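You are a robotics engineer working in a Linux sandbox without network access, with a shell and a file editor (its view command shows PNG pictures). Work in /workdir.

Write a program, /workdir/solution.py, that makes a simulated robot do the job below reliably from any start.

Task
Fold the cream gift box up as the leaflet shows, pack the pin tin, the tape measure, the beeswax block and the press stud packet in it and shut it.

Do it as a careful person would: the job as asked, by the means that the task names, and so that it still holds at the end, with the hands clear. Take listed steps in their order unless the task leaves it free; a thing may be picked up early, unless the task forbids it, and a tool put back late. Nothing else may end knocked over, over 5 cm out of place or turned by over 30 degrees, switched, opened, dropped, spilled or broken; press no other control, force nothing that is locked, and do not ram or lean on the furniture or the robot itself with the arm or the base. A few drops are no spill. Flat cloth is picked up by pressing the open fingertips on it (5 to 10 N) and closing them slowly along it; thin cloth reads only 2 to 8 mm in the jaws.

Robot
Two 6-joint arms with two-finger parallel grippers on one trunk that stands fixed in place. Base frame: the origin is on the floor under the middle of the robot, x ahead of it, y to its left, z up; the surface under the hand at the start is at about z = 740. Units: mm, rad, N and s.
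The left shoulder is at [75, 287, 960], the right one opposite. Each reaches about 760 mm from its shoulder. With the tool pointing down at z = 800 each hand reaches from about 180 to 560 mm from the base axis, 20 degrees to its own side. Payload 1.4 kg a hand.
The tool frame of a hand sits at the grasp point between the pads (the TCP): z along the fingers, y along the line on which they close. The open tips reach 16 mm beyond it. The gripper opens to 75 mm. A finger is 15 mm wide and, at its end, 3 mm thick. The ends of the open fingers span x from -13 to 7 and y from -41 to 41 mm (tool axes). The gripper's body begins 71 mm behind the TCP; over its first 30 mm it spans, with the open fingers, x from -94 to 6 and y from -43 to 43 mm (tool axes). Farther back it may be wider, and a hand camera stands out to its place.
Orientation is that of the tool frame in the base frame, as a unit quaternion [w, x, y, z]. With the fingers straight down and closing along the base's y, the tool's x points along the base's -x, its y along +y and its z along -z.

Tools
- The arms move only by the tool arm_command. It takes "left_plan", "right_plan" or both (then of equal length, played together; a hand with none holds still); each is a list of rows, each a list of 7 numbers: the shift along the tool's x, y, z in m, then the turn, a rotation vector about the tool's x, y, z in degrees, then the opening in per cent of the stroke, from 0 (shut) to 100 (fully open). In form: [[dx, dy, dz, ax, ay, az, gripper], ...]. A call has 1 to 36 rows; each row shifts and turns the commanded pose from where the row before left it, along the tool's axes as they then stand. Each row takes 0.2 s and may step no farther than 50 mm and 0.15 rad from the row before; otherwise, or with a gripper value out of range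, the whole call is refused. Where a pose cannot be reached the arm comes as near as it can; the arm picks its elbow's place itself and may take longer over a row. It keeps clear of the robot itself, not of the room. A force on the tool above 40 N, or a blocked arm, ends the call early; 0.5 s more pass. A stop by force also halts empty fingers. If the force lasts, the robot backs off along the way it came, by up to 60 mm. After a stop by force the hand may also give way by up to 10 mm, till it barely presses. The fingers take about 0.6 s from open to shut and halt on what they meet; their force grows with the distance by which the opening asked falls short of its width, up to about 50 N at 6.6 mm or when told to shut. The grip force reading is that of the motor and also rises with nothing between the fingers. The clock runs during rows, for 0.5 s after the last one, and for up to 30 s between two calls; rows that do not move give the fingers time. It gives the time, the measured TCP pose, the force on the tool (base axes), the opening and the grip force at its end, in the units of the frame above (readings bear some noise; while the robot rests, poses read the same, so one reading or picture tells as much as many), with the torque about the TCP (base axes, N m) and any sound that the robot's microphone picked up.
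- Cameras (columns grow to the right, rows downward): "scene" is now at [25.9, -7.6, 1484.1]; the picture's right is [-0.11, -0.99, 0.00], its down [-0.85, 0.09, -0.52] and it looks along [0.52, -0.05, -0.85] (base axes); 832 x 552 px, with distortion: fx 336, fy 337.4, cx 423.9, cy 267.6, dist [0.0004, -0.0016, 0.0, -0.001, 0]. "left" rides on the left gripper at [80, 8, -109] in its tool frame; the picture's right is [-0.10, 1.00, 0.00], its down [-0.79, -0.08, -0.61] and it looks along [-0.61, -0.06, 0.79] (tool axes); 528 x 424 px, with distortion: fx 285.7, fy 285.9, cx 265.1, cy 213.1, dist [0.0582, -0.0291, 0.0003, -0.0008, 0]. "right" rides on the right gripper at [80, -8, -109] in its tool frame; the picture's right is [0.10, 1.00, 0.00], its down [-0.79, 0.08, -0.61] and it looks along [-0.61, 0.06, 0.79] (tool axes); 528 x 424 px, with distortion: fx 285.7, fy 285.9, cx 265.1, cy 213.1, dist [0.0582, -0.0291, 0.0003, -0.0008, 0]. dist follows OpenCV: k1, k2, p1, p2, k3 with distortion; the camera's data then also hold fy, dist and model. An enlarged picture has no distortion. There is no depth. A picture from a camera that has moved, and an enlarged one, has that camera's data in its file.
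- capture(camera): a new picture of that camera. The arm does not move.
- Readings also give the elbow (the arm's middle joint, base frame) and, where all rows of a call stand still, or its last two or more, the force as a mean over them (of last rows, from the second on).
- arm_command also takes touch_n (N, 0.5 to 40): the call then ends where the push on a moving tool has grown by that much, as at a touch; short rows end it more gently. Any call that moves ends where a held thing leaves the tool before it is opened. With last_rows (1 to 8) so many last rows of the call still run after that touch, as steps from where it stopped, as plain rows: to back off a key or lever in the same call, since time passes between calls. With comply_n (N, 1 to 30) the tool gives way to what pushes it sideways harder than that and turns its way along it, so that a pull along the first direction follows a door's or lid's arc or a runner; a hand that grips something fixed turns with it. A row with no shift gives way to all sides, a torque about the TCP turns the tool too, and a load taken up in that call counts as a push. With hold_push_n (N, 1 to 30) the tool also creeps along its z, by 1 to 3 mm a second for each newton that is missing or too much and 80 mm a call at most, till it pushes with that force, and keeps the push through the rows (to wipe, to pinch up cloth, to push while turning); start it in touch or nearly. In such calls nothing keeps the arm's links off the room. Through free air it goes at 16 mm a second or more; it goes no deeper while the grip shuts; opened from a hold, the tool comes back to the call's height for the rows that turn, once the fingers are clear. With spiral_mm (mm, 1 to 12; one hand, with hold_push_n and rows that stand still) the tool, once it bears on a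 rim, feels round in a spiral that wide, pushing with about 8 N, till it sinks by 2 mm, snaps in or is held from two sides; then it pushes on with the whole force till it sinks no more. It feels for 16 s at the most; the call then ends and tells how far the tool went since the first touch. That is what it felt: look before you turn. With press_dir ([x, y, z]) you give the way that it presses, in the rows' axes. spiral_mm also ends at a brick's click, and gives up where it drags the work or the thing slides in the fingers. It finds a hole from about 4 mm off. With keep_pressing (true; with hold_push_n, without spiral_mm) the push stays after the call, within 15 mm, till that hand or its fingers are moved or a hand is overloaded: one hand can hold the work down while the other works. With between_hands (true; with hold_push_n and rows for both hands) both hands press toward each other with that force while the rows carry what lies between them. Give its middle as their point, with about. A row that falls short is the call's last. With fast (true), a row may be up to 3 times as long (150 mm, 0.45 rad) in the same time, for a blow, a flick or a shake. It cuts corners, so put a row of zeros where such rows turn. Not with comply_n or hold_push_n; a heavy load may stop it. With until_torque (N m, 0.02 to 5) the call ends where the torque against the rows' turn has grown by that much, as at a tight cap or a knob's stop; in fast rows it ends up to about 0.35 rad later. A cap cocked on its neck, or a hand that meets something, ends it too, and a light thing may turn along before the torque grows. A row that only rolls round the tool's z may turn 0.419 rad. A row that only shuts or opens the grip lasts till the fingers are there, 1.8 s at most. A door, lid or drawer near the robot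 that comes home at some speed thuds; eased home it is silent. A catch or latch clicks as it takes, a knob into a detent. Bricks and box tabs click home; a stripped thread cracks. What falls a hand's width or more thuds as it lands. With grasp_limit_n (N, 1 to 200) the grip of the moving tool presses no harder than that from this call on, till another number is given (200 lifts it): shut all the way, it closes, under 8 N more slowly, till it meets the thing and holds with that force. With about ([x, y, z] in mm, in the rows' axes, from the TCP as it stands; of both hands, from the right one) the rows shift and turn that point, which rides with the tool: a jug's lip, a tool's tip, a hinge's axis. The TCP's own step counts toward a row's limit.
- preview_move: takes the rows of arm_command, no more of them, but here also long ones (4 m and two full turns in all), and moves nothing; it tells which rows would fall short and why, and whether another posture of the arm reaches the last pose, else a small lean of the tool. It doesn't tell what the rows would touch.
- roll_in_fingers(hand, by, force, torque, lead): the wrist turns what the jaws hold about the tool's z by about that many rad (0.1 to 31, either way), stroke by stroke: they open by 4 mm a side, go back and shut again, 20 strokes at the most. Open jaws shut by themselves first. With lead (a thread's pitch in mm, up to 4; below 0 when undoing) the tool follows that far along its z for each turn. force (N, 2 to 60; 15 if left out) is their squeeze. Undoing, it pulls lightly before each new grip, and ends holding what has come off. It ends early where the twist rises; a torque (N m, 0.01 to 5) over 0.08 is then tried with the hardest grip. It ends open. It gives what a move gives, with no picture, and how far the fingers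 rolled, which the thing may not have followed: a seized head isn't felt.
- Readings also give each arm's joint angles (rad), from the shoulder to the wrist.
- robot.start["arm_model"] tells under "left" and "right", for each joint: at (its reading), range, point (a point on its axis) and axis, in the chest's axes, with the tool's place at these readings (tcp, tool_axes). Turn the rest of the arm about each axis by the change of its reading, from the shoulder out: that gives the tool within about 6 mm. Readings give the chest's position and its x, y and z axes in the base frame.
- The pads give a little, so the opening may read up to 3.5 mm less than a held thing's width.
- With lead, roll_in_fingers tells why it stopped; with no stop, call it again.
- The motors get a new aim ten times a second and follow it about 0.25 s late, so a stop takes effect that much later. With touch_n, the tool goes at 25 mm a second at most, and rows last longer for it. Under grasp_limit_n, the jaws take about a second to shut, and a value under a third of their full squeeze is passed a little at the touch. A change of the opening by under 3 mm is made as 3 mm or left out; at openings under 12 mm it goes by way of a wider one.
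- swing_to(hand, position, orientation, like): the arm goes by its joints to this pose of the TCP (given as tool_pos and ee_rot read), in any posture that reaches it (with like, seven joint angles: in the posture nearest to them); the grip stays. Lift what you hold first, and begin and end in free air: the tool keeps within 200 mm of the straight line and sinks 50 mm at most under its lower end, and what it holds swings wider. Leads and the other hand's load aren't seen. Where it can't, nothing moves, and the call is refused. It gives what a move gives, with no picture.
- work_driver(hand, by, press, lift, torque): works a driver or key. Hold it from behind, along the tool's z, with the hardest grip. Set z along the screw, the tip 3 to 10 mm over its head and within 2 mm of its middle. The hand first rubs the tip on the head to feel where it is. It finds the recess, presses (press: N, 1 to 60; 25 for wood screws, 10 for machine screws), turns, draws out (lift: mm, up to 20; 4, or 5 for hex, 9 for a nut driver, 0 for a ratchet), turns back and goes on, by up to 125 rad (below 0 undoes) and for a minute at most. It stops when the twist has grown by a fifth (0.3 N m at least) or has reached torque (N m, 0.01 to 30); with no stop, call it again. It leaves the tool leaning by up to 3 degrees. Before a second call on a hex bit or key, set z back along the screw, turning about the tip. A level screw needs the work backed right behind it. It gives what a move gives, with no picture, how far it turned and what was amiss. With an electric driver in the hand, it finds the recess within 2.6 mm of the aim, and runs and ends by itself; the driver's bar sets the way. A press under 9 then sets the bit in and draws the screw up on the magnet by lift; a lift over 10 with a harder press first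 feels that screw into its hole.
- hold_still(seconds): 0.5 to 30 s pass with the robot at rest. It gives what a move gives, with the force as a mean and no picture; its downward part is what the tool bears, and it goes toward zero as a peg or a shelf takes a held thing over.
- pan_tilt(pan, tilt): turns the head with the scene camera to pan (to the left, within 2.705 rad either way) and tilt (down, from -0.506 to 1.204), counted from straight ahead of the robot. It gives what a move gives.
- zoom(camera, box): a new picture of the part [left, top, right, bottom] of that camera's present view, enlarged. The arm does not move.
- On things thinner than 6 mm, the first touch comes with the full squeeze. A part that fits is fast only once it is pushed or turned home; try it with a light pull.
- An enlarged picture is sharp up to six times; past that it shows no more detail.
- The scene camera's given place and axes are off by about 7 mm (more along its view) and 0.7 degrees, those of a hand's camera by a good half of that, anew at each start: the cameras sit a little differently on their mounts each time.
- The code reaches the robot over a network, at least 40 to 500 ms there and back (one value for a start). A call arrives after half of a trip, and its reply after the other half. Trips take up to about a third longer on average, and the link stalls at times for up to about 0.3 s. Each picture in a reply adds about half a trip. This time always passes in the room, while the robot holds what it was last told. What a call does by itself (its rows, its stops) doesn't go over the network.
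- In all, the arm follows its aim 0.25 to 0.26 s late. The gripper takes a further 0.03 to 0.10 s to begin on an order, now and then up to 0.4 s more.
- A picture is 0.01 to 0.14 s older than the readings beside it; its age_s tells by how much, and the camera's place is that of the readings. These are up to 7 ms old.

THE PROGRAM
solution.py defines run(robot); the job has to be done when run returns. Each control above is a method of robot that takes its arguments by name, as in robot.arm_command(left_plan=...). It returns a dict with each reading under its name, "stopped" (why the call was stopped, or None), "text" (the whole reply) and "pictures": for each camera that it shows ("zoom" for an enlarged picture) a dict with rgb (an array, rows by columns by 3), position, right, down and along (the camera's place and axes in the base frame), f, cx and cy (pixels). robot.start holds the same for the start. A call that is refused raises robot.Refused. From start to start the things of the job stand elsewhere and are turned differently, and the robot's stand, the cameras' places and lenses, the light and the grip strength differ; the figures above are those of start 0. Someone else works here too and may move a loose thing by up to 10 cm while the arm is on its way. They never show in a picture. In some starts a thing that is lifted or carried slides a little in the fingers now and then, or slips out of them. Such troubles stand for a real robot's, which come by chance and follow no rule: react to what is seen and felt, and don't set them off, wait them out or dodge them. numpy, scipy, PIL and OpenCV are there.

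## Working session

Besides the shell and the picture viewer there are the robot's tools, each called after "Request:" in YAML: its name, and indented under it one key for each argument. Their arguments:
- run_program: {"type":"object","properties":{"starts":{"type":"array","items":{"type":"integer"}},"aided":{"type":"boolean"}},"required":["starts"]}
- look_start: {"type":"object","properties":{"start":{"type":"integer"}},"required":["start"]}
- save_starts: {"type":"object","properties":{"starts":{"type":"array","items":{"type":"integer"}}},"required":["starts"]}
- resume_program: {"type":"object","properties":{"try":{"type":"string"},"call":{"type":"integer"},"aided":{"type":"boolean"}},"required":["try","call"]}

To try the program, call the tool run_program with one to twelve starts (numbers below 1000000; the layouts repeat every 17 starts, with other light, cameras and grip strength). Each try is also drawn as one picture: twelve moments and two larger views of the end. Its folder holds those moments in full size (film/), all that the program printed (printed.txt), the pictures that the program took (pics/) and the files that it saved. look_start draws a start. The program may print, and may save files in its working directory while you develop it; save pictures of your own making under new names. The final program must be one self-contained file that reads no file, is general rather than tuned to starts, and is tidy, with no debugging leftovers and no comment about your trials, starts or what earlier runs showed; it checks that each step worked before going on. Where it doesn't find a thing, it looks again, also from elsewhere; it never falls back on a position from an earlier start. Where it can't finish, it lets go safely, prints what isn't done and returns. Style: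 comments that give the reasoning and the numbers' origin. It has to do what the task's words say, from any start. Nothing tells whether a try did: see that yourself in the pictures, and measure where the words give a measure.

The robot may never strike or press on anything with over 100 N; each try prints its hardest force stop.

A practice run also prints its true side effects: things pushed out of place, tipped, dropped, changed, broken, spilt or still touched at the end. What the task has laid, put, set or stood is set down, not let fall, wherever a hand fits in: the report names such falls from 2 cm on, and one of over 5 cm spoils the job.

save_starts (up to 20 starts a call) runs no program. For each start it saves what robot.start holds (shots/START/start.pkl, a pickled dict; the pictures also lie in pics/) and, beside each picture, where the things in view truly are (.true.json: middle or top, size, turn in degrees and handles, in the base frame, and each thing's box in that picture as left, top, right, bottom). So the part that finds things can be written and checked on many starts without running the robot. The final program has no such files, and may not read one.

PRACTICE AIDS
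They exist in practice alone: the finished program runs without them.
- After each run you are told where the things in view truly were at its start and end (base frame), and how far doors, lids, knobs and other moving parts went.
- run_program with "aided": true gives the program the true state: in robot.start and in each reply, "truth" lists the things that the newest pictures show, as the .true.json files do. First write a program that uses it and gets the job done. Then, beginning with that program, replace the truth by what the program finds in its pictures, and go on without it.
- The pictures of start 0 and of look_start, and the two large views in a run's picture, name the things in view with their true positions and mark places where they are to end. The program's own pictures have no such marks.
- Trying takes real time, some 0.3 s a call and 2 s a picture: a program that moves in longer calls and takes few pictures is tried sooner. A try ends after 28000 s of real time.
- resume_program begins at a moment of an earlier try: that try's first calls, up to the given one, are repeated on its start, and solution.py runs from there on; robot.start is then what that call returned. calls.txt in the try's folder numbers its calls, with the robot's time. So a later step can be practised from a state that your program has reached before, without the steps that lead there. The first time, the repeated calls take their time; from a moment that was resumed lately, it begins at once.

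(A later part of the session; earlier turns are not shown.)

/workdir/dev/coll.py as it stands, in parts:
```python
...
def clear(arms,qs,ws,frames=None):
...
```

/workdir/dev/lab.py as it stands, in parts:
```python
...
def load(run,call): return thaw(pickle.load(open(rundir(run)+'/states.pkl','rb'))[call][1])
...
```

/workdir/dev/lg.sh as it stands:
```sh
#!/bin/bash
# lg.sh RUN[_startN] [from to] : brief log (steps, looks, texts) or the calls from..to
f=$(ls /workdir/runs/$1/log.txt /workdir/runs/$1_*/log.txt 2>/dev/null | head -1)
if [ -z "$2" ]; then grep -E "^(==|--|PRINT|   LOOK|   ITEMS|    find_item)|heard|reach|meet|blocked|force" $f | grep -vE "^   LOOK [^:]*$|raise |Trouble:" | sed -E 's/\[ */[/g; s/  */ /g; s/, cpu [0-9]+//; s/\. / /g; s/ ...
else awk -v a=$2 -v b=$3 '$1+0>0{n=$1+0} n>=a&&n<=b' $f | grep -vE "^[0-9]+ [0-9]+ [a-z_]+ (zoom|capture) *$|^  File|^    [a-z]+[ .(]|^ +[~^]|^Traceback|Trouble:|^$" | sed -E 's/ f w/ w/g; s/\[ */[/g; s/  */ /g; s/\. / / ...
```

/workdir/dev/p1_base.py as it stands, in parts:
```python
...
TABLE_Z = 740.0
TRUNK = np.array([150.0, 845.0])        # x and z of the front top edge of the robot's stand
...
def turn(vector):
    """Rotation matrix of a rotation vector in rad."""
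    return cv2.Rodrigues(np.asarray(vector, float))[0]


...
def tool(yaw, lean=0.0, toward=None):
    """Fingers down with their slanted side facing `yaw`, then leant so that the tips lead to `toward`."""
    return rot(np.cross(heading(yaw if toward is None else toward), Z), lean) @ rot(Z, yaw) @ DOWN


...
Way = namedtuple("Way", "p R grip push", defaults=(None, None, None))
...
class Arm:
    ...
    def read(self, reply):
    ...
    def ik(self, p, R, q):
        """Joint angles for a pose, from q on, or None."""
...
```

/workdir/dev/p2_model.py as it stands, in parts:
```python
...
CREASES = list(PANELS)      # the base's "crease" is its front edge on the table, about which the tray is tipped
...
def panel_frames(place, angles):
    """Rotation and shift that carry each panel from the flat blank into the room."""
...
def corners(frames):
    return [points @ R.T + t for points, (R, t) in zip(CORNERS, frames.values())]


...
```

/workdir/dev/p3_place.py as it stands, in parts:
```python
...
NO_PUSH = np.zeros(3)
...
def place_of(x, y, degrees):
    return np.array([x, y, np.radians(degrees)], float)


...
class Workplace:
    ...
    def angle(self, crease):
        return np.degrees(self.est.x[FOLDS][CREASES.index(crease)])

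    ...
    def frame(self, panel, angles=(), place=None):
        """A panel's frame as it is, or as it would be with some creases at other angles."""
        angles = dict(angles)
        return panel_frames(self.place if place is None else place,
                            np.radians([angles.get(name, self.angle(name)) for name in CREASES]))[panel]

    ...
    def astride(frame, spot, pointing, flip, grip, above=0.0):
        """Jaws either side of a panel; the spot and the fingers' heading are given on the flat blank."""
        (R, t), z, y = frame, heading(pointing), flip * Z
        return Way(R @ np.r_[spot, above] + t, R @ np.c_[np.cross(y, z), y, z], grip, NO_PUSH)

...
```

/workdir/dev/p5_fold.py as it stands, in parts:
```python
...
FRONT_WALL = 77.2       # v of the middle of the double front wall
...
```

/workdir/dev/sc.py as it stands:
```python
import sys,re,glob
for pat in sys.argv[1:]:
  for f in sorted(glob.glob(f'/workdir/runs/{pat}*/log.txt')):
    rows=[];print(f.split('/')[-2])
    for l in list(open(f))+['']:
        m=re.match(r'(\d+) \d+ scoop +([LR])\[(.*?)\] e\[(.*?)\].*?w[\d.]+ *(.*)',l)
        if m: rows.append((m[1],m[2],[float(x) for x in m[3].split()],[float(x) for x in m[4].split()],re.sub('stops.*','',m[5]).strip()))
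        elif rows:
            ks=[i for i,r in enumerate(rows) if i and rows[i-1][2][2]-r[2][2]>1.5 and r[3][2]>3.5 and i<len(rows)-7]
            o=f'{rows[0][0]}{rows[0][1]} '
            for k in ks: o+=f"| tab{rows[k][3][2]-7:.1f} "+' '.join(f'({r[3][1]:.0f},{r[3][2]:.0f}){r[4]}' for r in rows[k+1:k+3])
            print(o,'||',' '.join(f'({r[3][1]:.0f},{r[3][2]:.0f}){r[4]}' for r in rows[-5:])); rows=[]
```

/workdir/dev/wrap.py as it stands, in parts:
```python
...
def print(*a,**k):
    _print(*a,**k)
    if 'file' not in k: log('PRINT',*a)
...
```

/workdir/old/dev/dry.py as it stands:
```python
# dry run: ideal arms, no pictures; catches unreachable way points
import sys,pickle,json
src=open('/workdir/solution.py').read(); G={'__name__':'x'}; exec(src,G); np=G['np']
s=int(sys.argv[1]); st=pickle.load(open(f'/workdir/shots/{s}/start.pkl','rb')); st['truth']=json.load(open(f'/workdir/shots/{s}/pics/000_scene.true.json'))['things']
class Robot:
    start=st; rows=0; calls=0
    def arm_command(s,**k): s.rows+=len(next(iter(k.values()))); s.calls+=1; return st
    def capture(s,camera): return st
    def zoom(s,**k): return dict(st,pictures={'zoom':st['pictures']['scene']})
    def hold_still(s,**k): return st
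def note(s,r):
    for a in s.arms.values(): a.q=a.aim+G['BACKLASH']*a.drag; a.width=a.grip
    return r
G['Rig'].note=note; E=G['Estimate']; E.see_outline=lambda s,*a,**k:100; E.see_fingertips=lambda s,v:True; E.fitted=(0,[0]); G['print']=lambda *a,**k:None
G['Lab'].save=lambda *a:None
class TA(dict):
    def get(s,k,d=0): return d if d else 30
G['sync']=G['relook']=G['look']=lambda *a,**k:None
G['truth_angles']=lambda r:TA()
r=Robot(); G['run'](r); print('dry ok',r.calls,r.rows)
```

```bash
cd /workdir && W=170 dev/lg.sh 076_start0 478 550; echo; dev/lg.sh 076_start1 | tail -24
```

```text
 LOOK [364.2 -46.7 -7.2] d[4.2 0.3 -0.2] back:35>28/29 lid:-0>-0/-0 flap:-0>-8/-9 nw:91>96/90
== STEP 16 fold in the lid's far wing (call 478, cpu 40)
-- bend far wing 0 (call 478)
479 move_tray L[29 107 18] e[2.8 -1.7 0.2] w6.0 
480 move_tray L[31 106 19] e[5.5 -1.9 0.6] w6.2 
481 move_tray L[31 106 19] e[5.4 -1.8 0.5] w6.4 
482 move_tray L[31 109 18] e[5.6 0.6 0.2] w6.4 
 LOOK [374.1 -12.6 -28.2] d[4.1 -0.6 -0.2] nw:96>90/90
484 move_tray L[-3 78 18] e[9 4 0.4] w7.2 
485 move_tray L[-4 77 20] e[7.9 3.4 2.4] w7.8 
486 move_tray L[-4 77 21] e[7.8 2.9 2.6] w8.0 
487 move_tray L[-4 77 21] e[7.7 3 2.6] w8.0 back=30
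 LOOK [373.5 -12.6 -28.1] d[4.5 -0.6 -1.1] tilt1.0 nw:90>87/90
489 move_tray L[-4 77 24] e[11.1 3.6 5.8] w9.8 back=31
490 move_tray L[-4 77 24] e[10.9 3.5 5.9] w10.0 
491 move_tray L[-4 77 23] e[11.1 3.6 4.9] w10.0 
492 move_tray L[-4 77 22] e[10.6 3.9 3.5] w10.4 rim=89
 settle=True)
PRINT Trying to fold in the lid's far wing: the left hand is held up by something
-- stand_back (call 492)
493 stand_back L[-3 76 22] e[1.6 0.6 0.5] w10.4 
494 stand_back L[-12 71 22] e[-6.5 -4.4 0.6] w26.4 inner=91 rim=88 back=30
495 stand_back R[156 -449 220] e[-0.1 1.3 0.3] w75.0 
496 stand_back R[156 -449 220] e[-0.2 1.4 0.3] w75.0 
497 stand_back L[-20 73 58] e[-13.5 -2.7 -3 ] w26.4 
498 park L[-201 342 228] e[22.5 16.6 7.7] w75.0 lid=-2
== STEP 16 fold in the lid's far wing (call 498, cpu 41)
-- bend far wing 0 (call 498)
499 take_tray L[-14 69 96] e[-13.9 -8.2 -3.6] w36.0 
 LOOK [368.4 -15.9 -26.6] d[4.4 0.1 -0.6] nw:87>89/90
501 take_tray L[-17 72 16] e[-17.1 -5.7 -2.1] w36.0 
502 take_tray L[-9 76 13] e[-9 -0.8 -5.2] w36.0 
503 take_tray L[2 78 17] e[1.6 0.8 -1.4] w36.0 
504 take_tray L[-1 78 18] e[-0.6 1.1 0.3] w36.0 
505 take_tray L[1 78 20] e[0.6 0.3 1.6] w6.0 inner=92
 LOOK [368.5 -16.7 -26.4] d[4.5 0.3 -0.4] nw:89>89/90
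507 move_tray L[4 80 20] e[2.2 -1.8 2.3] w6.2 
508 move_tray L[5 81 20] e[3.5 -1.2 2.1] w6.6 
509 move_tray L[5 81 20] e[3.9 -0.9 1.7] w6.8 
510 move_tray L[5 81 20] e[3.7 -0.8 1.7] w6.8 
 LOOK [372.3 -15.2 -27.7] d[4.3 -0.2 -0.7] nw:89>91/90
512 move_tray L[1 78 20] e[7.5 -1.8 1.6] w8.0 
513 move_tray L[0 79 20] e[6.6 -1.6 2 ] w8.4 
514 move_tray L[-1 79 20] e[5.5 -1.7 1.9] w8.6 
515 move_tray L[-1 79 20] e[5.5 -1.7 1.9] w8.6 
 LOOK [372.3 -15 -27.8] d[3.3 -0 -0.8] nw:91>90/90
517 move_tray L[0 79 21] e[9.4 -2.6 3 ] w10.4 rim=89
518 move_tray L[0 80 21] e[9 -1.6 2.7] w11.6 
519 move_tray L[0 80 21] e[9.1 -1.5 3.1] w11.6 
520 move_tray L[0 80 21] e[9.1 -1.6 3.1] w11.6 
 LOOK [372.9 -14.9 -28.1] d[3.9 0.1 -1.1] tilt1.0 nw:90>90/90
PRINT Trying to fold in the lid's far wing: the tray does not follow the hand
-- stand_back (call 521)
522 stand_back L[0 79 21] e[0.9 -0.1 0.3] w11.6 
523 stand_back L[-9 86 21] e[-7.6 7.2 0.1] w27.6 inner=91 rim=88
524 stand_back R[154 -446 220] e[0.3 0.5 0.2] w75.0 
525 stand_back R[154 -446 220] e[0.2 0.6 0.2] w75.0 
526 stand_back L[-19 88 51] e[-16.3 8.6 -10 ] w27.6 back=27
527 park L[-193 360 235] e[30.6 31.2 14.5] w75.0 flap=-8
== STEP 16 fold in the lid's far wing (call 527, cpu 43)
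-- bend far wing 0 (call 527)
528 take_tray L[-17 83 90] e[-16.8 6.2 -10.4] w36.0 
 LOOK [375.9 -3.5 -27.3] d[3.9 0.5 -1.3] nw:90>92/90
530 take_tray L[-13 91 11] e[-13.3 13.7 -7.1] w36.0 
531 take_tray L[-6 82 7] e[-5.9 4.8 -10.8] w36.0 
532 take_tray L[-2 75 14] e[-2.1 -2.1 -3.8] w36.0 
533 take_tray L[-3 74 16] e[-3.1 -2.8 -2.1] w36.0 
534 take_tray L[-4 75 17] e[-3.6 -2 -0.8] w6.0 inner=92
 LOOK [374.8 -6.3 -27.2] d[3.8 -0.3 -1.2] nw:92>92/90
536 move_tray L[-4 76 18] e[-3.4 3.9 0.1] w6.0 
537 move_tray L[3 75 21] e[3.1 2.5 3.2] w6.2 back=28
538 move_tray L[6 75 21] e[6.1 2.5 2.9] w6.2 
539 move_tray L[5 75 20] e[5.7 2.7 2 ] w6.2 
 LOOK [379.3 -12.9 -29.5] d[3.3 -0.9 -1.5] tilt2.0 nw:92>86/90
541 move_tray L[-7 78 21] e[14.1 7 3.2] w6.8 
542 move_tray L[-8 79 21] e[13.2 7.3 3.2] w6.8 
543 move_tray L[-8 79 21] e[12.9 7.2 3 ] w7.0 
544 move_tray L[-9 79 21] e[12.7 7.2 2.9] w7.0 
 settle=True)
PRINT Trying to fold in the lid's far wing: the left hand is held up by something
-- stand_back (call 544)
545 stand_back L[-7 77 21] e[2.5 0.5 0.2] w7.0 
546 stand_back L[-7 75 21] e[2.4 -2.3 0.3] w23.0 inner=91 back=26
547 stand_back R[159 -447 220] e[-0.1 0.2 -0 ] w75.0 
548 stand_back R[159 -447 220] e[-0.1 0.2 -0.1] w75.0 
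549 stand_back L[-12 75 58] e[-1.2 -1.7 -2.7] w23.0 
550 park L[-229 326 210] e[7.5 8.2 -10.2] w74.8 flap=-9 lid=-2
PRINT Not done: fold in the lid's far wing; fold in the lid's flap; let go of the tray; pack the four things; shut the lid

 LOOK [367.9 -45.7 -6.6] d[11.9 -0.7 0.4] tilt2.0 back:36>27/26 lid:-0>-1/-1 flap:-0>-12/-9 nbe:90>90/96 nw:91>95/88
== STEP 16 fold in the lid's far wing (call 404)
-- bend far wing 0 (call 404)
 LOOK [374.1 -14.4 -26.1] d[9.1 -1.4 -0.1] nbe:90>90/96 nw:95>88/88
 LOOK [375.4 -16 -26.6] d[9.4 -2 0.4] tilt2.0 nbe:90>90/96 nw:88>86/88
PRINT Trying to fold in the lid's far wing: the left hand is held up by something
-- stand_back (call 418)
== STEP 16 fold in the lid's far wing (call 424)
-- bend far wing 0 (call 424)
 LOOK [372.3 -17.6 -25.5] d[9.3 -1.6 0.5] nbe:90>90/96 nw:86>88/88
 LOOK [373.1 -16.2 -25.7] d[9.1 -1.2 -0.7] nbe:90>90/96 nw:88>89/88
 LOOK [377.8 -18.7 -26.9] d[7.8 -1.7 0.1] tilt1.0 nbe:90>90/96 nw:89>83/88
 LOOK [375.4 -16.6 -26 ] d[8.4 -1.6 -0 ] tilt1.0 nbe:90>90/96 nw:83>81/88
PRINT Trying to fold in the lid's far wing: the left hand is held up by something
-- stand_back (call 446)
== STEP 16 fold in the lid's far wing (call 452)
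-- bend far wing 0 (call 452)
 LOOK [373.8 -14.8 -25.6] d[8.8 -0.8 0.4] nbe:90>90/96 nw:81>88/88
 LOOK [372.6 -17.9 -25.6] d[8.6 -0.9 0.4] nbe:90>90/96 nw:88>88/88
 LOOK [374.2 -14.2 -26.2] d[8.2 -1.2 -0.2] nbe:90>90/96 nw:88>87/88
 LOOK [376 -13.8 -26.7] d[9 -1.8 0.3] tilt1.0 nbe:90>90/96 nw:87>88/88
PRINT Trying to fold in the lid's far wing: the left hand is held up by something
-- stand_back (call 474)
PRINT Not done: fold in the lid's far wing; fold in the lid's flap; let go of the tray; pack the four things; shut the lid
```

```bash
cd /workdir && cat dev/p3_place.py
```

```text
# ---------------------------------------------------------------- moving and looking

NO_PUSH = np.zeros(3)
# Out of the head camera's view of the work.
PARK = {"left": Way(np.array([330.0, 380.0, 960.0]), DOWN, 75, NO_PUSH),
        "right": Way(np.array([300.0, -480.0, 960.0]), tool(-30), 75, NO_PUSH)}
HEAD = (-0.1, 1.1)      # pan and tilt that show the whole table
# Shift in x and y, height, twist and tilt of the hand: different enough to tell the joints' errors apart.
CALIBRATION_VIEWS = ((0, 0, 130, 0, 0), (30, 40, 110, -55, 10), (-20, 40, 110, 55, 10), (0, 60, 90, 0, 25))
SLIDE_FORCE = 5.0       # N a hand; the rubber tips hold the card about twice as well as the table does


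def place_of(x, y, degrees):
    return np.array([x, y, np.radians(degrees)], float)


def carried(way, before, after):
    """A way point taken along by a panel that moves from one frame to another."""
    step = after[0] @ before[0].T
    return way._replace(p=step @ (way.p - before[1]) + after[1], R=step @ way.R)


def backed(way, distance, up=0.0):
    """A way point drawn back along the fingers, bearing on nothing."""
    return way._replace(p=way.p - distance * way.R[:, 2] + up * Z, push=NO_PUSH)


class Workplace:
    """Moves given in the box's frame (u, v, height over the table), and the looks that keep that frame true."""

    def __init__(self, robot):
        self.robot, self.rig = robot, Rig(robot)
        self.arms, self.est = self.rig.arms, Estimate(self.rig)
        self.tables = {camera: table_colour(picture["rgb"]) for camera, picture in robot.start["pictures"].items()}
        self.scene = None       # the head camera's whole view
        self.goal = None        # where the blank is folded
        self.later_goal = None  # the same once the near wall is up

    @property
    def place(self):
        return self.est.x[PLACE].copy()

    @property
    def axes(self):
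        return turn(Z * self.place[2])

    @property
    def origin(self):
        return np.r_[self.place[:2], TABLE_Z]

    def angle(self, crease):
        return np.degrees(self.est.x[FOLDS][CREASES.index(crease)])

    def expect(self, crease, degrees, spread=1.0):
        i = FOLDS.start + CREASES.index(crease)
        self.est.forget(slice(i, i + 1), np.radians(spread), np.radians(degrees))

    def doubt(self, creases, degrees):
        """Have the next look search for creases that may have moved by about so much."""
        for crease in creases:
            i = FOLDS.start + CREASES.index(crease)
            self.est.loosen(slice(i, i + 1), np.radians(degrees))

    def frame(self, panel, angles=(), place=None):
        """A panel's frame as it is, or as it would be with some creases at other angles."""
        angles = dict(angles)
        return panel_frames(self.place if place is None else place,
                            np.radians([angles.get(name, self.angle(name)) for name in CREASES]))[panel]

    def at(self, p, R, grip=None, push=NO_PUSH, point=TIP):
        """The way point that puts a point of the tool at a place of the box's frame."""
        R = self.axes @ R
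        return Way(self.origin + self.axes @ p - R @ (point - TIP), R, grip, self.axes @ push)

    def where(self, side, point=TIP):
        """The place of a point of the tool in the box's frame."""
        p, R = self.arms[side].pose()
        return (p + R @ (point - TIP) - self.origin) @ self.axes

    @staticmethod
    def astride(frame, spot, pointing, flip, grip, above=0.0):
        """Jaws either side of a panel; the spot and the fingers' heading are given on the flat blank."""
        (R, t), z, y = frame, heading(pointing), flip * Z
        return Way(R @ np.r_[spot, above] + t, R @ np.c_[np.cross(y, z), y, z], grip, NO_PUSH)

    def go(self, side, *ways, **options):
        self.rig.move(**{side: list(ways)}, **options)

    def shut(self, side, force=200):
        """Shut the jaws; tells whether card is between them (it reads about 1.2 mm, nothing reads 0)."""
        self.go(side, Way(None, grip=0), rest=4 if force == 200 else 6, squeeze=force)
        return self.arms[side].width > 0.5

    def park(self, side):
        """Straight up over everything that stands on the table, then aside."""
        way = self.arms[side].way
        if np.linalg.norm(way.p - PARK[side].p) > 60:
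            up = backed(way, 0, max(0.0, TABLE_Z + 110 - way.p[2]))
            self.go(side, *[up] * bool(self.arms[side].can(up)), PARK[side], speed=35)

    def picture(self, camera):
        return View(self.robot.capture(camera=camera)["pictures"][camera], camera, self.tables[camera])

    def turn_head(self, pan, tilt):
        self.robot.pan_tilt(pan=pan, tilt=tilt)
        self.scene = self.picture("scene")

    def zoom(self, points, margin):
        """An enlarged picture from the head round some points, with a margin in pixels of the whole view."""
        px = self.scene.pixels((points - self.scene.p) @ self.scene.R)
        middle, half = (px.max(0) + px.min(0)) / 2, np.ptp(px, axis=0) / 2 + margin
        size = np.array(self.scene.rgb.shape[1::-1]) - 1
        half = size * min(0.5, (half / size).max())
        middle = np.clip(middle, half, size - half)
        reply = self.robot.zoom(camera="scene", box=[int(c) for c in (*(middle - half), *(middle + half))])
        return View(reply["pictures"]["zoom"], "scene", self.tables["scene"])

    def look(self):
        """Find the box again: it creeps under the fingers, and someone may have moved it."""
        self.est.loosen(PLACE, [6, 6, 0.04])
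        for margin in (28, 90):
            view = self.zoom(np.vstack(corners(panel_frames(self.place, self.est.x[FOLDS]))), margin)
            before = self.place
            if self.est.see_box(view) >= 60 and (margin > 28 or np.linalg.norm((self.place - before)[:2]) < 35):
                return
        raise Trouble("the box is not where it was, and is not to be seen nearby")

    def find_blank(self):
        for side in SIDES:
            self.park(side)
        for pan in (0.0, -0.4, 0.4):
            self.turn_head(HEAD[0] + pan, HEAD[1])
            self.est.forget(PLACE, [300, 300, 3], [400, -150, 0])
            # Walls and floor can have the card's colour too, so only what the table surrounds counts.
            table = cv2.findNonZero(cv2.morphologyEx(np.uint8(self.scene.table), cv2.MORPH_OPEN, np.ones((15, 15))))
            if table is not None:
                self.scene.card &= cv2.fillPoly(np.zeros(self.scene.card.shape), [cv2.convexHull(table)], 1) > 0
            found = self.est.see_box(self.scene, anywhere=True) >= 150
            if found:
                break
        else:
            raise Trouble("the flat box is not to be seen")
        if pan:
            self.turn_head(*HEAD)
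        self.look()

    def choose_place(self):
        """The box is folded where both arms reach all round it, as far out as the leaflet leaves room."""
        xs, ys = np.arange(400.0, 680, 4), np.arange(-480.0, 160, 4)
        view = self.zoom(np.array([[x, y, TABLE_Z] for x in xs[[0, -1]] for y in ys[[0, -1]]]), 10)
        free = np.uint8(self.est.from_above(view, view.table, xs, ys, TABLE_Z) > 0.5)
        for points in corners(panel_frames(self.place, self.est.x[FOLDS])):
            cv2.fillPoly(free, [np.int32((points[:, 1::-1] - [ys[0], xs[0]]) / 4)], 1)
        # Of what covers the table, only the leaflet is wider than 140 mm.
        leaflet = cv2.morphologyEx(1 - cv2.morphologyEx(free, cv2.MORPH_CLOSE, np.ones((4, 4))), cv2.MORPH_OPEN,
                                   np.ones((9, 35)), borderType=cv2.BORDER_CONSTANT, borderValue=0)
        room = 4 * np.minimum(cv2.distanceTransform(1 - leaflet, cv2.DIST_L2, 5), 100)

        def furthest(points, margin):
            for x in range(382, 360, -3):
                place = place_of(x, -110, 10)
                cells = (place[:2] + points @ turn(-Z * place[2])[:2, :2] - [xs[0], ys[0]]) / 4
                if room[tuple(np.int32(cells).T)].min() > margin:
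                    break
            return place

        # The right hand needs room between the near wall and the robot's stand; later the left one needs it
        # between the far wall and the leaflet.
        far_edge = [(140, -263), (140, -191), (150, -116), (151, -50), (151, 30), (150, 116)]
        self.goal, self.later_goal = furthest(far_edge, 3), furthest(far_edge + [(168, 25), (160, 110)], 12)

    def calibrate(self):
        """Fit each arm's joint errors (centimetres at the tips) to its camera's views of the flat blank."""
        for side, sign in (("right", -1), ("left", 1)):
            arm, good = self.arms[side], 0
            self.est.loosen(OFFSET[side], 0.004)
            for x, y, height, twist, tilt in CALIBRATION_VIEWS:
                target = self.origin + [x, sign * (y + 30) - 30, height]
                azimuth, distance = arm.radial(target)
                # A blank out of reach is looked at from afar.
                target -= heading(azimuth) * max(0.0, distance - 560)
                lean = np.clip((distance - 380) / 6, 0, 45) + tilt
                ways = (Way(target + up * Z, tool(azimuth + twist * k, min(lean + more, 55), azimuth), 75, NO_PUSH)
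                        for k, more, up in ((1, 0, 0), (1, 10, 0), (0.5, 10, 0), (1, -10, 30), (0.5, 20, 0)))
                way = next(filter(arm.can, ways), None)
                if way is not None:
                    self.go(side, way, speed=40, rest=2)
                    self.rig.settle(side, within=3)
                    view = self.picture(side)
                    self.est.see_fingertips(view)
                    good += self.est.see_outline(view, 48) >= 40
            self.park(side)
            if good < 2:
                raise Trouble(f"the {side} hand's camera does not make out the flat box")

    def lean_out(self, side, p):
        """Fingers down at a place, leant as far as the reach needs."""
        azimuth, distance = self.arms[side].radial(p)
        return tool(azimuth, np.clip((distance - 440) / 4.2, 15 if distance > 300 else 0, 46))

    def placed(self, shift, degrees):
        off = self.place - self.goal
        return np.linalg.norm(off[:2]) < shift and abs(off[2]) < np.radians(degrees)

    def on_blank(self, side, spot, place, height, push=NO_PUSH):
        p = np.r_[place[:2], TABLE_Z + height] + turn(Z * place[2]) @ np.r_[spot, 0]
        return Way(p, self.lean_out(side, p), 0, push)

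    def drag(self, sides, end):
        """Draw the blank to a place under fingertips that press on it, in steps that keep the hands in time."""
        spots, start = {side: self.where(side)[:2] for side in sides}, self.place
        bias = dict.fromkeys(sides, NO_PUSH)

        def lag(side, place):
            return (self.on_blank(side, spots[side], place, 0).p - self.arms[side].pose()[0]) * [1, 1, 0]

        count = int(max(np.linalg.norm(lag(side, end)) for side in sides) / 30) + 1
        for index, place in enumerate([*np.linspace(start, end, count + 1)[1:], end, end, end]):
            ahead = {side: lag(side, place) for side in sides}
            if index >= count and max(map(np.linalg.norm, ahead.values())) < 3:
                break
            # The table's friction, about half of the load, would hold the soft arms back by centimetres.
            pushes = {s: SLIDE_FORCE * (0.5 * d / max(np.linalg.norm(d), 3) - Z) for s, d in ahead.items()}
            ways = {s: self.on_blank(s, spots[s], place, 2, pushes[s]) for s in sides}
            self.rig.move(speed=8, rest=2, **{s: [way._replace(p=way.p + bias[s])] for s, way in ways.items()})
            bias = {side: np.clip(bias[side] + 0.6 * lag(side, place), -20, 20) for side in sides}
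        self.est.forget(PLACE, [8, 8, 0.05], end)

    def slide_blank(self):
        """Bring the blank to its place of work: two hands turn it, one only shifts it."""
        for _ in range(6):
            if self.placed(7, 3):
                return
            start, end = self.place, self.goal.copy()
            end[2] = start[2] + np.clip(end[2] - start[2], -0.9, 0.9)
            spots = {"left": (0, 55), "right": (0, -210)}       # on the base and on the lid
            if not all(self.arms[s].can(self.on_blank(s, spots[s], place, z))
                       for s in SIDES for place in (start, end) for z in (2, 80)):
                spots, end[2] = {"right": (0, -40)}, start[2]

            def over(height, push=NO_PUSH):
                return {s: [self.on_blank(s, spot, start, height, push)] for s, spot in spots.items()}

            self.rig.move(**over(110))
            self.look()
            if np.linalg.norm((self.place - start)[:2]) > 15:
                continue
            self.rig.move(speed=15, settle=True, **over(10))
            self.rig.move(speed=3, **over(2, -SLIDE_FORCE * Z))
            for _ in range(3 if len(spots) == 2 else 1):
                self.drag(list(spots), end)
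                self.look()
                if self.placed(5, 2):
                    break
            tips = {s: self.arms[s].pose()[0] for s in spots}
            self.rig.move(speed=15, **{s: [Way(p + 3 * Z, push=NO_PUSH), Way(p + 110 * Z)] for s, p in tips.items()})
            self.rig.move(speed=40, **{s: [PARK[s]] for s in spots})
            self.look()
        raise Trouble("the flat box does not follow the fingers")
```

```bash
cd /workdir && for s in 0 1 2 4 5 6 8 10; do echo "## $s"; dev/lg.sh 076_start$s | sed -n '/STEP 14/,/STEP 18/p' | grep -E "LOOK|PRINT|-- bend" | sed -E 's/ d\[[^]]*\]//; s/ (nbe|fbe|nfe|ffe):[^ ]*//g' | grep -E "back:|PRINT|bend" | head -14; done; cat dev/dry.py
```

```text
## 0
 LOOK [367.7 -114.3 -10.9] tilt1.0 back:30>36/90 lid:6>-1/0
-- bend near wing 0 (call 465)
 LOOK [364.2 -46.7 -7.2] back:35>28/29 lid:-0>-0/-0 flap:-0>-8/-9 nw:91>96/90
-- bend far wing 0 (call 478)
PRINT Trying to fold in the lid's far wing: the left hand is held up by something
-- bend far wing 0 (call 498)
PRINT Trying to fold in the lid's far wing: the tray does not follow the hand
-- bend far wing 0 (call 527)
PRINT Trying to fold in the lid's far wing: the left hand is held up by something
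PRINT Not done: fold in the lid's far wing; fold in the lid's flap; let go of the tray; pack the four things; shut the lid
## 1
 LOOK [367.9 -110.5 -11.7] back:30>35/90 lid:6>-0/0
-- bend near wing 0 (call 387)
 LOOK [367.9 -45.7 -6.6] tilt2.0 back:36>27/26 lid:-0>-1/-1 flap:-0>-12/-9 nw:91>95/88
-- bend far wing 0 (call 404)
PRINT Trying to fold in the lid's far wing: the left hand is held up by something
-- bend far wing 0 (call 424)
PRINT Trying to fold in the lid's far wing: the left hand is held up by something
-- bend far wing 0 (call 452)
PRINT Trying to fold in the lid's far wing: the left hand is held up by something
PRINT Not done: fold in the lid's far wing; fold in the lid's flap; let go of the tray; pack the four things; shut the lid
## 2
 LOOK [365 -109.9 -11.8] tilt1.0 back:30>33/90 lid:6>2/0
-- bend near wing 0 (call 478)
 LOOK [369.5 -50.5 -6.6] tilt1.0 back:33>28/29 lid:2>1/-1 flap:-0>-7/-9 nw:91>96/89
-- bend far wing 0 (call 495)
 LOOK [366.8 -7.5 -30.9] tilt2.0 back:29>30/32 lid:1>1/-1 flap:-8>-8/-2 fw:89>94/91 nw:90>94/89
-- bend flap 0 (call 510)
 LOOK [363.8 -74.2 -8.6] tilt1.0 back:30>31/30 lid:0>-1/-0 flap:58>57/57 nw:96>87/89
## 4
 LOOK [374.7 -123.6 -11.9] back:30>35/90 lid:6>1/0
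-- bend near wing 0 (call 475)
 LOOK [355.9 -46.5 15.4] back:35>39/34 lid:1>-5/0
 LOOK [365.2 -50.3 15.9] back:39>40/34 lid:-5>-6/0
 LOOK [369.5 -48.4 -7 ] back:40>29/23 lid:-6>-6/-2 flap:-0>-9/-9 nw:91>90/90
-- bend far wing 0 (call 494)
PRINT Trying to fold in the lid's far wing: the right arm would pass a joint's end at [338 -191 890]
-- bend far wing 0 (call 516)
 LOOK [369.9 -9.6 -27.9] back:28>24/25 lid:-6>-2/-3 flap:-8>-12/-8 fw:0>-1/0 nw:89>90/90
 LOOK [371.1 -12.5 -28.9] tilt1.0 back:24>21/22 lid:-2>1/1 flap:-11>11/4 fw:89>89/88 nw:88>90/90
-- bend flap 0 (call 547)
 LOOK [361.7 -67.5 -9.3] tilt1.0 back:23>24/22 lid:0>-2/-1 flap:58>55/57 nw:94>94/90
## 5
 LOOK [367.3 -113.8 -11.3] tilt1.0 back:30>33/90 lid:6>5/3
-- bend near wing 0 (call 411)
 LOOK [368.3 -49 -7.2] tilt2.0 back:33>27/26 lid:5>3/2 flap:-0>-7/-10 nw:91>95/89
-- bend far wing 0 (call 424)
 LOOK [366.3 -9 -29.6] tilt2.0 back:28>27/31 lid:3>5/1 flap:-8>-3/-2 fw:89>90/90 nw:91>91/89
-- bend flap 0 (call 439)
 LOOK [362.4 -72.4 -10.5] tilt2.0 back:27>25/27 lid:5>7/2 flap:58>55/58 nw:93>95/89
## 6
 LOOK [371.2 -117 -10.8] tilt1.0 back:30>34/90 lid:6>4/4
-- bend near wing 0 (call 477)
 LOOK [365.7 -48.5 -7.2] tilt1.0 back:35>27/28 lid:4>5/3 flap:-0>-8/-9 nw:91>97/89
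-- bend far wing 0 (call 489)
 LOOK [363.8 -7.9 -31 ] tilt1.0 back:28>26/30 lid:5>8/5 flap:-8>-7/-8 fw:89>91/90 nw:91>91/89
-- bend flap 0 (call 504)
 LOOK [362.5 -74.2 -9.1] tilt1.0 back:26>27/28 lid:7>4/4 flap:58>58/59 nw:94>95/89
## 8
 LOOK [365 -114.4 -11.4] tilt1.0 back:30>34/90 lid:6>-0/0
-- bend near wing 0 (call 464)
 LOOK [366.6 -47.1 -7.2] tilt1.0 back:34>30/31 lid:0>-1/-1 flap:-0>-8/-9 nw:91>90/90
-- bend far wing 0 (call 478)
 LOOK [366.6 -9.7 -30.2] back:31>31/31 lid:-1>-1/-1 flap:-8>0/-1 fw:89>93/90 nw:89>90/90
-- bend flap 0 (call 493)
 LOOK [366.3 -70.9 -8.8] back:31>29/29 lid:-1>0/-0 flap:58>56/57 nw:95>94/90
## 10
 LOOK [365.2 -115.1 -11.8] back:30>35/90 lid:6>0/1
-- bend near wing 0 (call 450)
 LOOK [366.9 -45.5 -6.1] tilt1.0 back:35>24/27 lid:1>3/1 flap:-0>-8/-10 nw:91>100/90
-- bend far wing 0 (call 466)
 LOOK [370.4 -14.2 -28.8] back:25>24/26 lid:2>3/2 flap:-8>2/-5 fw:89>89/88 nw:91>93/90
-- bend flap 0 (call 483)
 LOOK [370 -68.3 -8.5] back:25>26/27 lid:2>1/1 flap:58>59/57 nw:95>89/90
# dry run of the folding with ideal arms and no pictures: unreachable way points and least clearances.  dry.py X [first last]
exec(open('/workdir/dev/lab.py').read()); import traceback
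st=pickle.load(open('/workdir/shots/1/start.pkl','rb')); GX=float(sys.argv[1]); first,last=(map(int,sys.argv[2:4]) if len(sys.argv)>2 else (6,99))
class Robot:
    start=st; rows=0; calls=0
    def arm_command(s,**k): s.rows+=len(next(iter(k.values()))); s.calls+=1; return dict(stopped=None,text='')
    def hold_still(s,**k): return {}
least={}
def note(s,r):
    f=sys._getframe(1)
    while f.f_code.co_name in('move','go','settle','wait','shut','let_go'): f=f.f_back
    for a in s.arms.values():
        q=a.ik(a.way.p,a.way.R,a.aim+a.offset); a.q=q-a.offset+BACKLASH*a.drag; a.width=max(a.grip,6 if a.side=='left' else 1.2)
    if cur[0]>=first:
        c=clear(s.arms,{h:a.q for h,a in s.arms.items()},{h:a.grip for h,a in s.arms.items()}); d=least.setdefault((cur[0],f.f_code.co_name),{})
        for h,a in s.arms.items(): m=np.degrees(np.minimum(a.q-a.limits[:,0],a.limits[:,1]-a.q)); c[h[0]+'lim']=(m.min(),'j%d'%(m.argmin()+1)); c[h[0]+'elbow']=(np.degrees(a.q[2]),'')
        for k,v in c.items(): d[k]=min(d.get(k,(1e9,)),(v[0],v[1],f.f_lineno))
    s.clicks=2; return r
Rig.note=note; Job.look=lambda s:None
r=Robot(); j=Job(r); j.later_goal=j.goal=place_of(GX,-110,10); j.est.x[PLACE]=j.goal
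j.expect=lambda k,d,s=1:Job.expect(j,k,94 if k=='lid' and d>50 else d,s)
LIM=dict(hands=50,slab=42,own=30,tab=6,lim=9,elbow=45,leaf=-99)
for i,(name,f) in list(enumerate(j.steps()))[6:last]:
    cur=[i]
    if 'pack' in name: continue
    try: f()
    except Exception: print(name); traceback.print_exc(limit=-3)
print('dry',r.calls,r.rows)
for k,d in least.items():
    o=[f'{n}={v[0]:.0f}({v[1]})@{v[2]}' for n,v in d.items() if v[0]<LIM[n if n=='hands' else n[1:]]]
    if o: print(*k,*o)
```

```bash
cd /workdir && cat dev/lab.py; cat dev/ed.py; sed -n 1,75p dev/p2_model.py; grep -n "def in_the_way" -A22 dev/p4_items.py; grep -n "def clear_table" -B26 -A24 dev/p4_items.py | cut -d- -f2- | head -90
```

```text
# offline helpers: exec this.  load(run,call) -> job restored from states.pkl / looks.pkl
import pickle,glob,json,sys,os,io
src=''.join(open(f).read() for f in sorted(glob.glob('/workdir/dev/p[1-6]_*.py'))); src=src.replace('< beyond / 2','< 1e9') if 'dry' in sys.argv[0] else src; exec(compile(src,'sol','exec'))
exec(open('/workdir/dev/coll.py').read())
_w=open('/workdir/dev/wrap.py').read(); G={}
exec(_w[_w.index('def enc('):_w.index('_Job=Job')]); exec(_w[_w.index('TN={'):_w.index('LOGF=')])
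np.set_printoptions(precision=1,suppress=True,linewidth=220)
class Dummy: n=0; ang={}
def rundir(run): return glob.glob(f'/workdir/runs/{run}*')[0]
def thaw(blob): j=Job.__new__(Job); restore(j,Dummy(),blob); return j
def load(run,call): return thaw(pickle.load(open(rundir(run)+'/states.pkl','rb'))[call][1])
def looks(run): return pickle.load(open(rundir(run)+'/looks.pkl','rb'))
def pic_of(run,n):
    fs=[f for f in sorted(glob.glob(rundir(run)+'/pics/*.png'),key=lambda f:int(os.path.basename(f).split('_')[0])) if not os.path.basename(f).startswith('000')]
    ns=[int(l.split()[0]) for l in open(rundir(run)+'/calls.txt') if l.split()[-1] in('zoom','capture')]
    return dict(zip(ns[::-1],fs[::-1]))[n]
def view_of(run,rec,job):
    from PIL import Image
    f=pic_of(run,rec['n']); d=json.load(open(f[:-4]+'.json')); d['rgb']=np.array(Image.open(f).convert('RGB')); return View(d,rec['camera'],job.tables[rec['camera']])
def gaps(job,frames=None,**ways):
    qs={h:job.arms[h].ik(w.p,w.R,job.arms[h].aim+job.arms[h].offset) for h,w in ways.items()}
    if any(q is None for q in qs.values()): return 'unreachable'
    return ' '.join(f'{k}={d:.0f}({n})' for k,(d,n) in clear(job.arms,{h:q-job.arms[h].offset for h,q in qs.items()},{h:w.grip for h,w in ways.items()},frames).items() if d<70)
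def sub(p,*pairs):
    import glob
    p=glob.glob(f'/workdir/dev/{p}*.py')[0]; s=open(p).read()
    for a,b in zip(pairs[::2],pairs[1::2]):
        assert s.count(a)==1,(a,s.count(a)); s=s.replace(a,b)
    open(p,'w').write(s)
def between(p,a,b,new):
    import glob
    p=glob.glob(f'/workdir/dev/{p}*.py')[0]; s=open(p).read(); assert s.count(a)==1,(a,s.count(a)); i=s.index(a); k=s.index(b,i) if b else len(s)
    open(p,'w').write(s[:i]+new+s[k:])

# ---------------------------------------------------------------- the box

def mirrored(half):
    return half + [(-u, v) for u, v in half[::-1]]


def blank_panels():
    """name: (parent, a point on the crease, the way the panel extends from it, outline), measured on the flat blank.

    u runs across the box, away from the robot; v runs from the lid to the front wall.
    """
    panels = {
        "base": ("table", (0, 80.0), (0, -1), mirrored([(96, 79.6), (96, -79.6)])),
        "front": ("base", (0, 79.6), (0, 1), mirrored([(96, 134.6), (96, 79.6)])),
        "rim": ("front", (0, 134.6), (0, 1), mirrored([(93, 139.4), (93, 134.6)])),
        "inner": ("rim", (0, 139.4), (0, 1), mirrored([(35.5, 192.5), (37, 194.3), (68.5, 194.3), (70, 192.5),
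                                                       (90.5, 192.5), (93, 139.4)])),
        "back": ("base", (0, -79.6), (0, -1), mirrored([(96, -79.6), (96, -134.6)])),
        "lid": ("back", (0, -134.6), (0, -1), mirrored([(92.4, -134.6), (92.4, -286)])),
        "flap": ("lid", (0, -286), (0, -1), mirrored([(88, -286), (76, -333.5)])),
    }
    ear = [(97.5, 77.3), (97.5, 136.3), (139.5, 136.3), (149.5, 116.5), (149.5, 77.3)]
    wing = [(92.4, -138.5), (102, -140.5), (111, -146), (121, -157), (130, -171), (140, -191), (140, -263),
            (92.4, -281)]
    for name, s in (("far", 1), ("near", -1)):
        panels[name] = ("base", (96 * s, 0), (s, 0), [(u * s, v) for u, v in
                                                     ((96, 77.3), (151, 77.3), (151, -77.3), (96, -77.3))])
        for end, t in (("front", 1), ("back", -1)):
            panels[f"{name} {end} ear"] = (name, (0, 77.3 * t), (0, t), [(u * s, v * t) for u, v in ear])
        panels[name + " wing"] = ("lid", (92.4 * s, 0), (s, 0), [(u * s, v) for u, v in wing])
    return panels


PANELS = blank_panels()
CREASES = list(PANELS)      # the base's "crease" is its front edge on the table, about which the tray is tipped
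CARD = 1.6      # thickness, mm
SLOTS = np.array([[(s * u, v, 0) for u, v in ((32, 71), (73, 71), (73, 79), (32, 79))] for s in (1, -1)])   # widened


def edge_samples(step=4.0):
    """Points along all panels' edges on the flat blank: place, direction, outward normal, panel's index."""
    out = []
    for index, (_, _, _, outline) in enumerate(PANELS.values()):
        corners = np.c_[np.array(outline, float), np.zeros(len(outline))]
        sense = np.sign(np.cross(corners, np.roll(corners, -1, 0))[:, 2].sum())
        for a, b in zip(corners, np.roll(corners, -1, 0)):
            length, along = np.linalg.norm(b - a), unit(b - a)
            out += [(a + along * s, along, np.cross(along, Z) * sense, index)
                    for s in np.arange(3.0, length - 2.9, step)]
    return [np.array(column) for column in zip(*out)]


def within(outline, u, v):
    inside = np.zeros(len(u), bool)
    for (u0, v0), (u1, v1) in zip(outline, outline[1:] + outline[:1]):
        if v0 != v1:
            inside ^= ((v0 > v) != (v1 > v)) & (u < u0 + (v - v0) * (u1 - u0) / (v1 - v0))
    return inside


EDGE_POINT, EDGE_ALONG, EDGE_OUT, EDGE_PANEL = edge_samples()
# Cut edges, as against creases: no other panel adjoins them.
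EDGE_CUT = ~np.any([within(panel[3], *(EDGE_POINT + 0.5 * EDGE_OUT)[:, :2].T) for panel in PANELS.values()], 0)
CORNERS = [np.c_[panel[3], np.zeros(len(panel[3]))] for panel in PANELS.values()]


def panel_frames(place, angles):
    """Rotation and shift that carry each panel from the flat blank into the room."""
    frames = {"table": (turn(Z * place[2]), np.array([place[0], place[1], TABLE_Z + CARD / 2]))}
    for name, angle in zip(CREASES, angles):
        parent, point, way, _ = PANELS[name]
        (R, t), point = frames[parent], np.array([*point, 0.0])
        step = turn(np.array([way[1], -way[0], 0.0]) * angle)
        frames[name] = (R @ step, t + R @ (point - step @ point))
                    return grasp
        self.go("left", Way(None, grip=opening), rest=3, squeeze=200)
        self.go("left", Way(p + 80 * Z), speed=15)
        return None

    def still_held(self):
        if self.holding and self.arms["left"].width < self.holding - 8:
            self.holding = None
        return bool(self.holding)

    def put(self, xy, R, floor, via=()):
        """Carry the held thing through the given points and set it down; the jaws open only a little."""
        arm, p = self.arms["left"], np.r_[xy, TABLE_Z + GRIP_HEIGHT + floor]
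        for point in via or [p + 28 * Z]:
            self.go("left", Way(point, R), speed=22)
            if not self.still_held():
                break
        else:
            self.rig.settle("left")
            self.go("left", Way(p + 14 * Z), speed=10, settle=True)
            # The soft arm is sent 3 mm too deep, so that the thing surely stands before it is let go.
            self.go("left", Way(p - 3 * Z), speed=4, rest=2)
            self.rig.let_go("left", min(75, arm.width + 10) if self.still_held() else arm.grip)
        self.holding = None
        self.go("left", Way(np.r_[arm.way.p[:2], TABLE_Z + 110]), speed=15, squeeze=200)

115:    def clear_table(self):
        """Set aside the things that lie where the box is slid and folded, or where they are awkward to take."""
        xs, ys = np.arange(180.0, 720, 4), np.arange(-240.0, 480, 4)
        grid = np.stack(np.meshgrid(xs, ys, indexing="ij"), -1)
        arm, moved = self.arms["left"], set()
        for _ in range(10):
            view = self.see_items()
            # The blank's sweep with a margin; at the goal also the room for the hand that scoops up the panels.
            needed = np.zeros(grid.shape[:2], bool)
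            for place, ahead in [(place, 205) for place in np.linspace(self.place, self.goal, 8)] + [(self.goal, 238)]:
                u, v = np.moveaxis((grid - place[:2]) @ turn(Z * place[2])[:2, :2], -1, 0)
                needed |= ((np.abs(u) < 112) & (v < ahead) | (np.abs(u) < 168) & (v < ahead - 45)) & (v > -350)
            beside = 4 * cv2.distanceTransform(np.uint8(~needed), cv2.DIST_L2, 5)
            cell = {name: tuple(np.clip(np.int32((seen.xy - grid[0, 0]) / 4), 0, np.array(needed.shape) - 1))
                    for name, seen in self.items.items()}
            in_the_way = [name for name in ITEMS if beside[cell[name]] < max(ITEMS[name].size) / 2
                          or name not in moved and self.grasp(name, BOX_LEANS) is None]
            if not in_the_way:
                return
            leans = BOX_LEANS + (10, 0, 36, 45)
            name = min(in_the_way, key=lambda name: (self.grasp(name, leans) or (1e3,))[0])
            table = self.est.from_above(view, view.table, xs, ys, TABLE_Z) > 0.5
            for seen in self.items.values():
                table |= np.linalg.norm(grid - seen.xy, axis=-1) < 48
            table = cv2.morphologyEx(np.uint8(table), cv2.MORPH_CLOSE, np.ones((5, 5)))
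```

```bash
cd /workdir && cat > /tmp/s1.py <<'E'
exec(open('/workdir/dev/lab.py').read()); import itertools
j=load('076_start8',478); aR,aL=j.arms['right'],j.arms['left']
for a in (aR,aL): a.offset=a.offset*0
def test(X0,y,psi,pointing,pback,back=26,peak=161,spot=(127,-255)):
    pl=place_of(X0,y,psi); q=aR.aim.copy(); worst=99; wj=0; cl={}
    ang={'back':back,'lid':-1,'flap':-9,'near wing':90}
    P=np.vstack(corners(panel_frames(pl,np.radians([ang.get(k,j.angle(k)) for k in CREASES]))))
    stand=np.linalg.norm(np.maximum(P[:,[0,2]]-TRUNK,0),axis=1).min()
    wl=Way(np.r_[pl[:2],TABLE_Z]+turn(Z*pl[2])@[0,FRONT_WALL,18],turn(Z*pl[2])@tool(0,0,-90),6,NO_PUSH); ql=aL.ik(wl.p,wl.R,aL.aim)
    if ql is None: return None
    ll=np.degrees(np.minimum(ql-aL.limits[:,0],aL.limits[:,1]-ql)).min()
    for d in (0,25,50,70,90,110,130,145,peak,-1):
        if d==-1: d=90
        an=dict(ang); an['far wing']=d; an['back']=np.interp(d,[90,peak],[back,pback])
        w=j.astride(j.frame('far wing',an,pl),spot,pointing,1,10); q=aR.ik(w.p,w.R,q)
        if q is None: return None
        m=np.degrees(np.minimum(q-aR.limits[:,0],aR.limits[:,1]-q))
        if m.min()<worst: worst,wj=m.min(),(m.argmin()+1,d)
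        if q[2]<0.6: return None
        for k,(v,n) in clear(j.arms,{'left':ql,'right':q},{'left':6,'right':10}).items(): cl[k]=min(cl.get(k,999),v)
    return worst,wj,stand,ll,{k:round(v) for k,v in cl.items() if v<45}
print('now',test(365,-10,-32,86,58))
out=[]
for X0,y,psi,pt,pb in itertools.product((380,392),(-30,-10,10),(-30,-25,-20),(78,86,94,102),(46,58,70)):
    r=test(X0,y,psi,pt,pb)
    if r and r[2]>8: out.append((r[0],(X0,y,psi,pt,pb),r))
for o in sorted(out,key=lambda o:-o[0])[:16]: print(o[1],'%.1f'%o[0],o[2][1],'stand %.0f L %.0f'%o[2][2:4],o[2][4])
E
time python3 /tmp/s1.py
```

```text
now (np.float64(9.4219884888697), (np.int64(6), 161), np.float64(0.0), np.float64(34.68718725446633), {'rslab': 38})
(380, 10, -30, 102, 70) 23.3 (np.int64(5), 0) stand 8 L 35 {}
(380, -10, -30, 102, 70) 23.2 (np.int64(6), 161) stand 8 L 33 {}
(392, 10, -30, 102, 70) 23.1 (np.int64(5), 0) stand 20 L 33 {}
(380, 10, -30, 102, 58) 22.6 (np.int64(6), 161) stand 8 L 35 {}
(392, -10, -30, 102, 70) 21.9 (np.int64(6), 161) stand 20 L 30 {}
(380, 10, -30, 94, 70) 21.5 (np.int64(6), 161) stand 8 L 35 {}
(392, 10, -30, 102, 58) 21.3 (np.int64(6), 161) stand 20 L 33 {}
(392, 10, -30, 94, 70) 20.3 (np.int64(6), 161) stand 20 L 33 {}
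(380, -30, -30, 102, 70) 19.8 (np.int64(6), 161) stand 8 L 30 {}
(380, 10, -25, 102, 70) 19.1 (np.int64(6), 161) stand 29 L 36 {}
(380, -10, -30, 102, 58) 18.6 (np.int64(6), 161) stand 8 L 33 {}
(392, -30, -30, 102, 70) 18.6 (np.int64(6), 161) stand 20 L 27 {}
(380, -10, -30, 94, 70) 18.1 (np.int64(6), 161) stand 8 L 33 {}
(392, 10, -25, 102, 70) 17.8 (np.int64(6), 161) stand 41 L 34 {}
(392, -10, -30, 102, 58) 17.4 (np.int64(6), 161) stand 20 L 30 {}
(392, -10, -30, 94, 70) 17.0 (np.int64(6), 161) stand 20 L 30 {}
real	0m22.674s
user	0m20.304s
sys	0m2.417s
```

```bash
cd /workdir && dev/lg.sh 076_start7 | sed -n '/STEP 6/,$p' | head -40; python3 dev/sc.py 076_start7 | head -40
```

```text
== STEP 6 fold up the near side wall (call 131)
-- lift_wall near (call 141)
 LOOK [381 -109 10.4] d[13 5 0.4] near:17>17/11 nbe:10>9/9
-- push_wall near 156 (call 174)
 LOOK [381.7 -108.8 10.5] d[12.7 5.2 0.5] near:92>-4/96 nfe:-25>2/-40 nbe:-25>32/-40
-- lift_wall near (call 191)
PRINT Trying to fold up the near side wall: the fingertip does not catch the blank's edge
-- stand_back (call 221)
== STEP 6 fold up the near side wall (call 229)
 LOOK [384.5 -109 11.7] d[13.5 5 0.7] near:-4>-6/96 nfe:2>0/-40 nbe:32>40/-31
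 LOOK [384.5 -108.9 11.6] d[13.5 5.1 0.6] near:-6>-6/96 nfe:0>-0/-40 nbe:40>33/-31
 LOOK [384.5 -109 11.7] d[13.5 5 0.7] near:-6>-5/96 nfe:-0>1/-40 nbe:33>32/-31
-- lift_wall near (call 239)
PRINT Trying to fold up the near side wall: the fingertip does not catch the blank's edge
-- stand_back (call 271)
== STEP 6 fold up the near side wall (call 279)
 LOOK [385.7 -108.8 12.1] d[12.7 5.2 1.1] near:-5>-5/96 nfe:1>10/-40 nbe:32>31/-31
 LOOK [385.8 -108.7 12.1] d[12.8 5.3 1.1] near:-5>-4/96 nfe:10>2/-40 nbe:31>28/-31
 LOOK [385.9 -108.9 12.1] d[12.9 5.1 1.1] near:-4>-4/96 nfe:2>2/-40 nbe:28>33/-31
-- lift_wall near (call 288)
PRINT Trying to fold up the near side wall: the fingertip does not catch the blank's edge
-- stand_back (call 319)
PRINT Not done: fold up the near side wall; fold up the far side wall; fold in the near back ear; fold in the far back ear; fold in the near front ear
076_start7
142R | tab-2.3 (-11,-1)nbe=3 near=-2 (-10,-0)nbe=7 || (-10,-0)near=-0 (-8,-2)nbe=6 (-7,-3) (-7,-3)nbe=11 (-3,-2)nbe=22
192R | tab-2.7 (-2,1)nbe=-34 near=115 (-2,1)nbe=-21 near=113 || (2,0)nbe=-24 (1,0) (0,4)nbe=-22 near=119 (-3,0)nbe=-31 near=118 (-1,1)nbe=-20 near=113
240R | tab0.4 (0,1)nbe=-38 near=110 (2,2)nbe=-24 near=109| tab-0.7 (-5,-0)nbe=-31 (-4,1)nbe=-21 near=112| tab3.1 (-17,5)nbe=-30 near=115 (-7,-0)near=109| tab-2.3 (-7,-0)near=109 (-4,0)nbe=-21 near=111 || (-3,1) (-1,0)nbe=-22 (-2,10)near=114 (-3,5)nbe=-34 near=111 (1,1)nbe=-23 near=109
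289R | tab-0.9 (-4,0)nbe=-32 near=108 (-4,2)nbe=-22| tab-2.3 (-2,0)nbe=-35 near=112 (1,-0)nbe=-22 near=110| tab1.9 (-7,3)nbe=-31 near=110 (-3,-0)nbe=-21 || (2,1)nbe=-24 near=108 (0,0)nbe=-22 near=110 (1,7)near=114 (-3,3)nbe=-33 (0,2)nbe=-23 near=110
```

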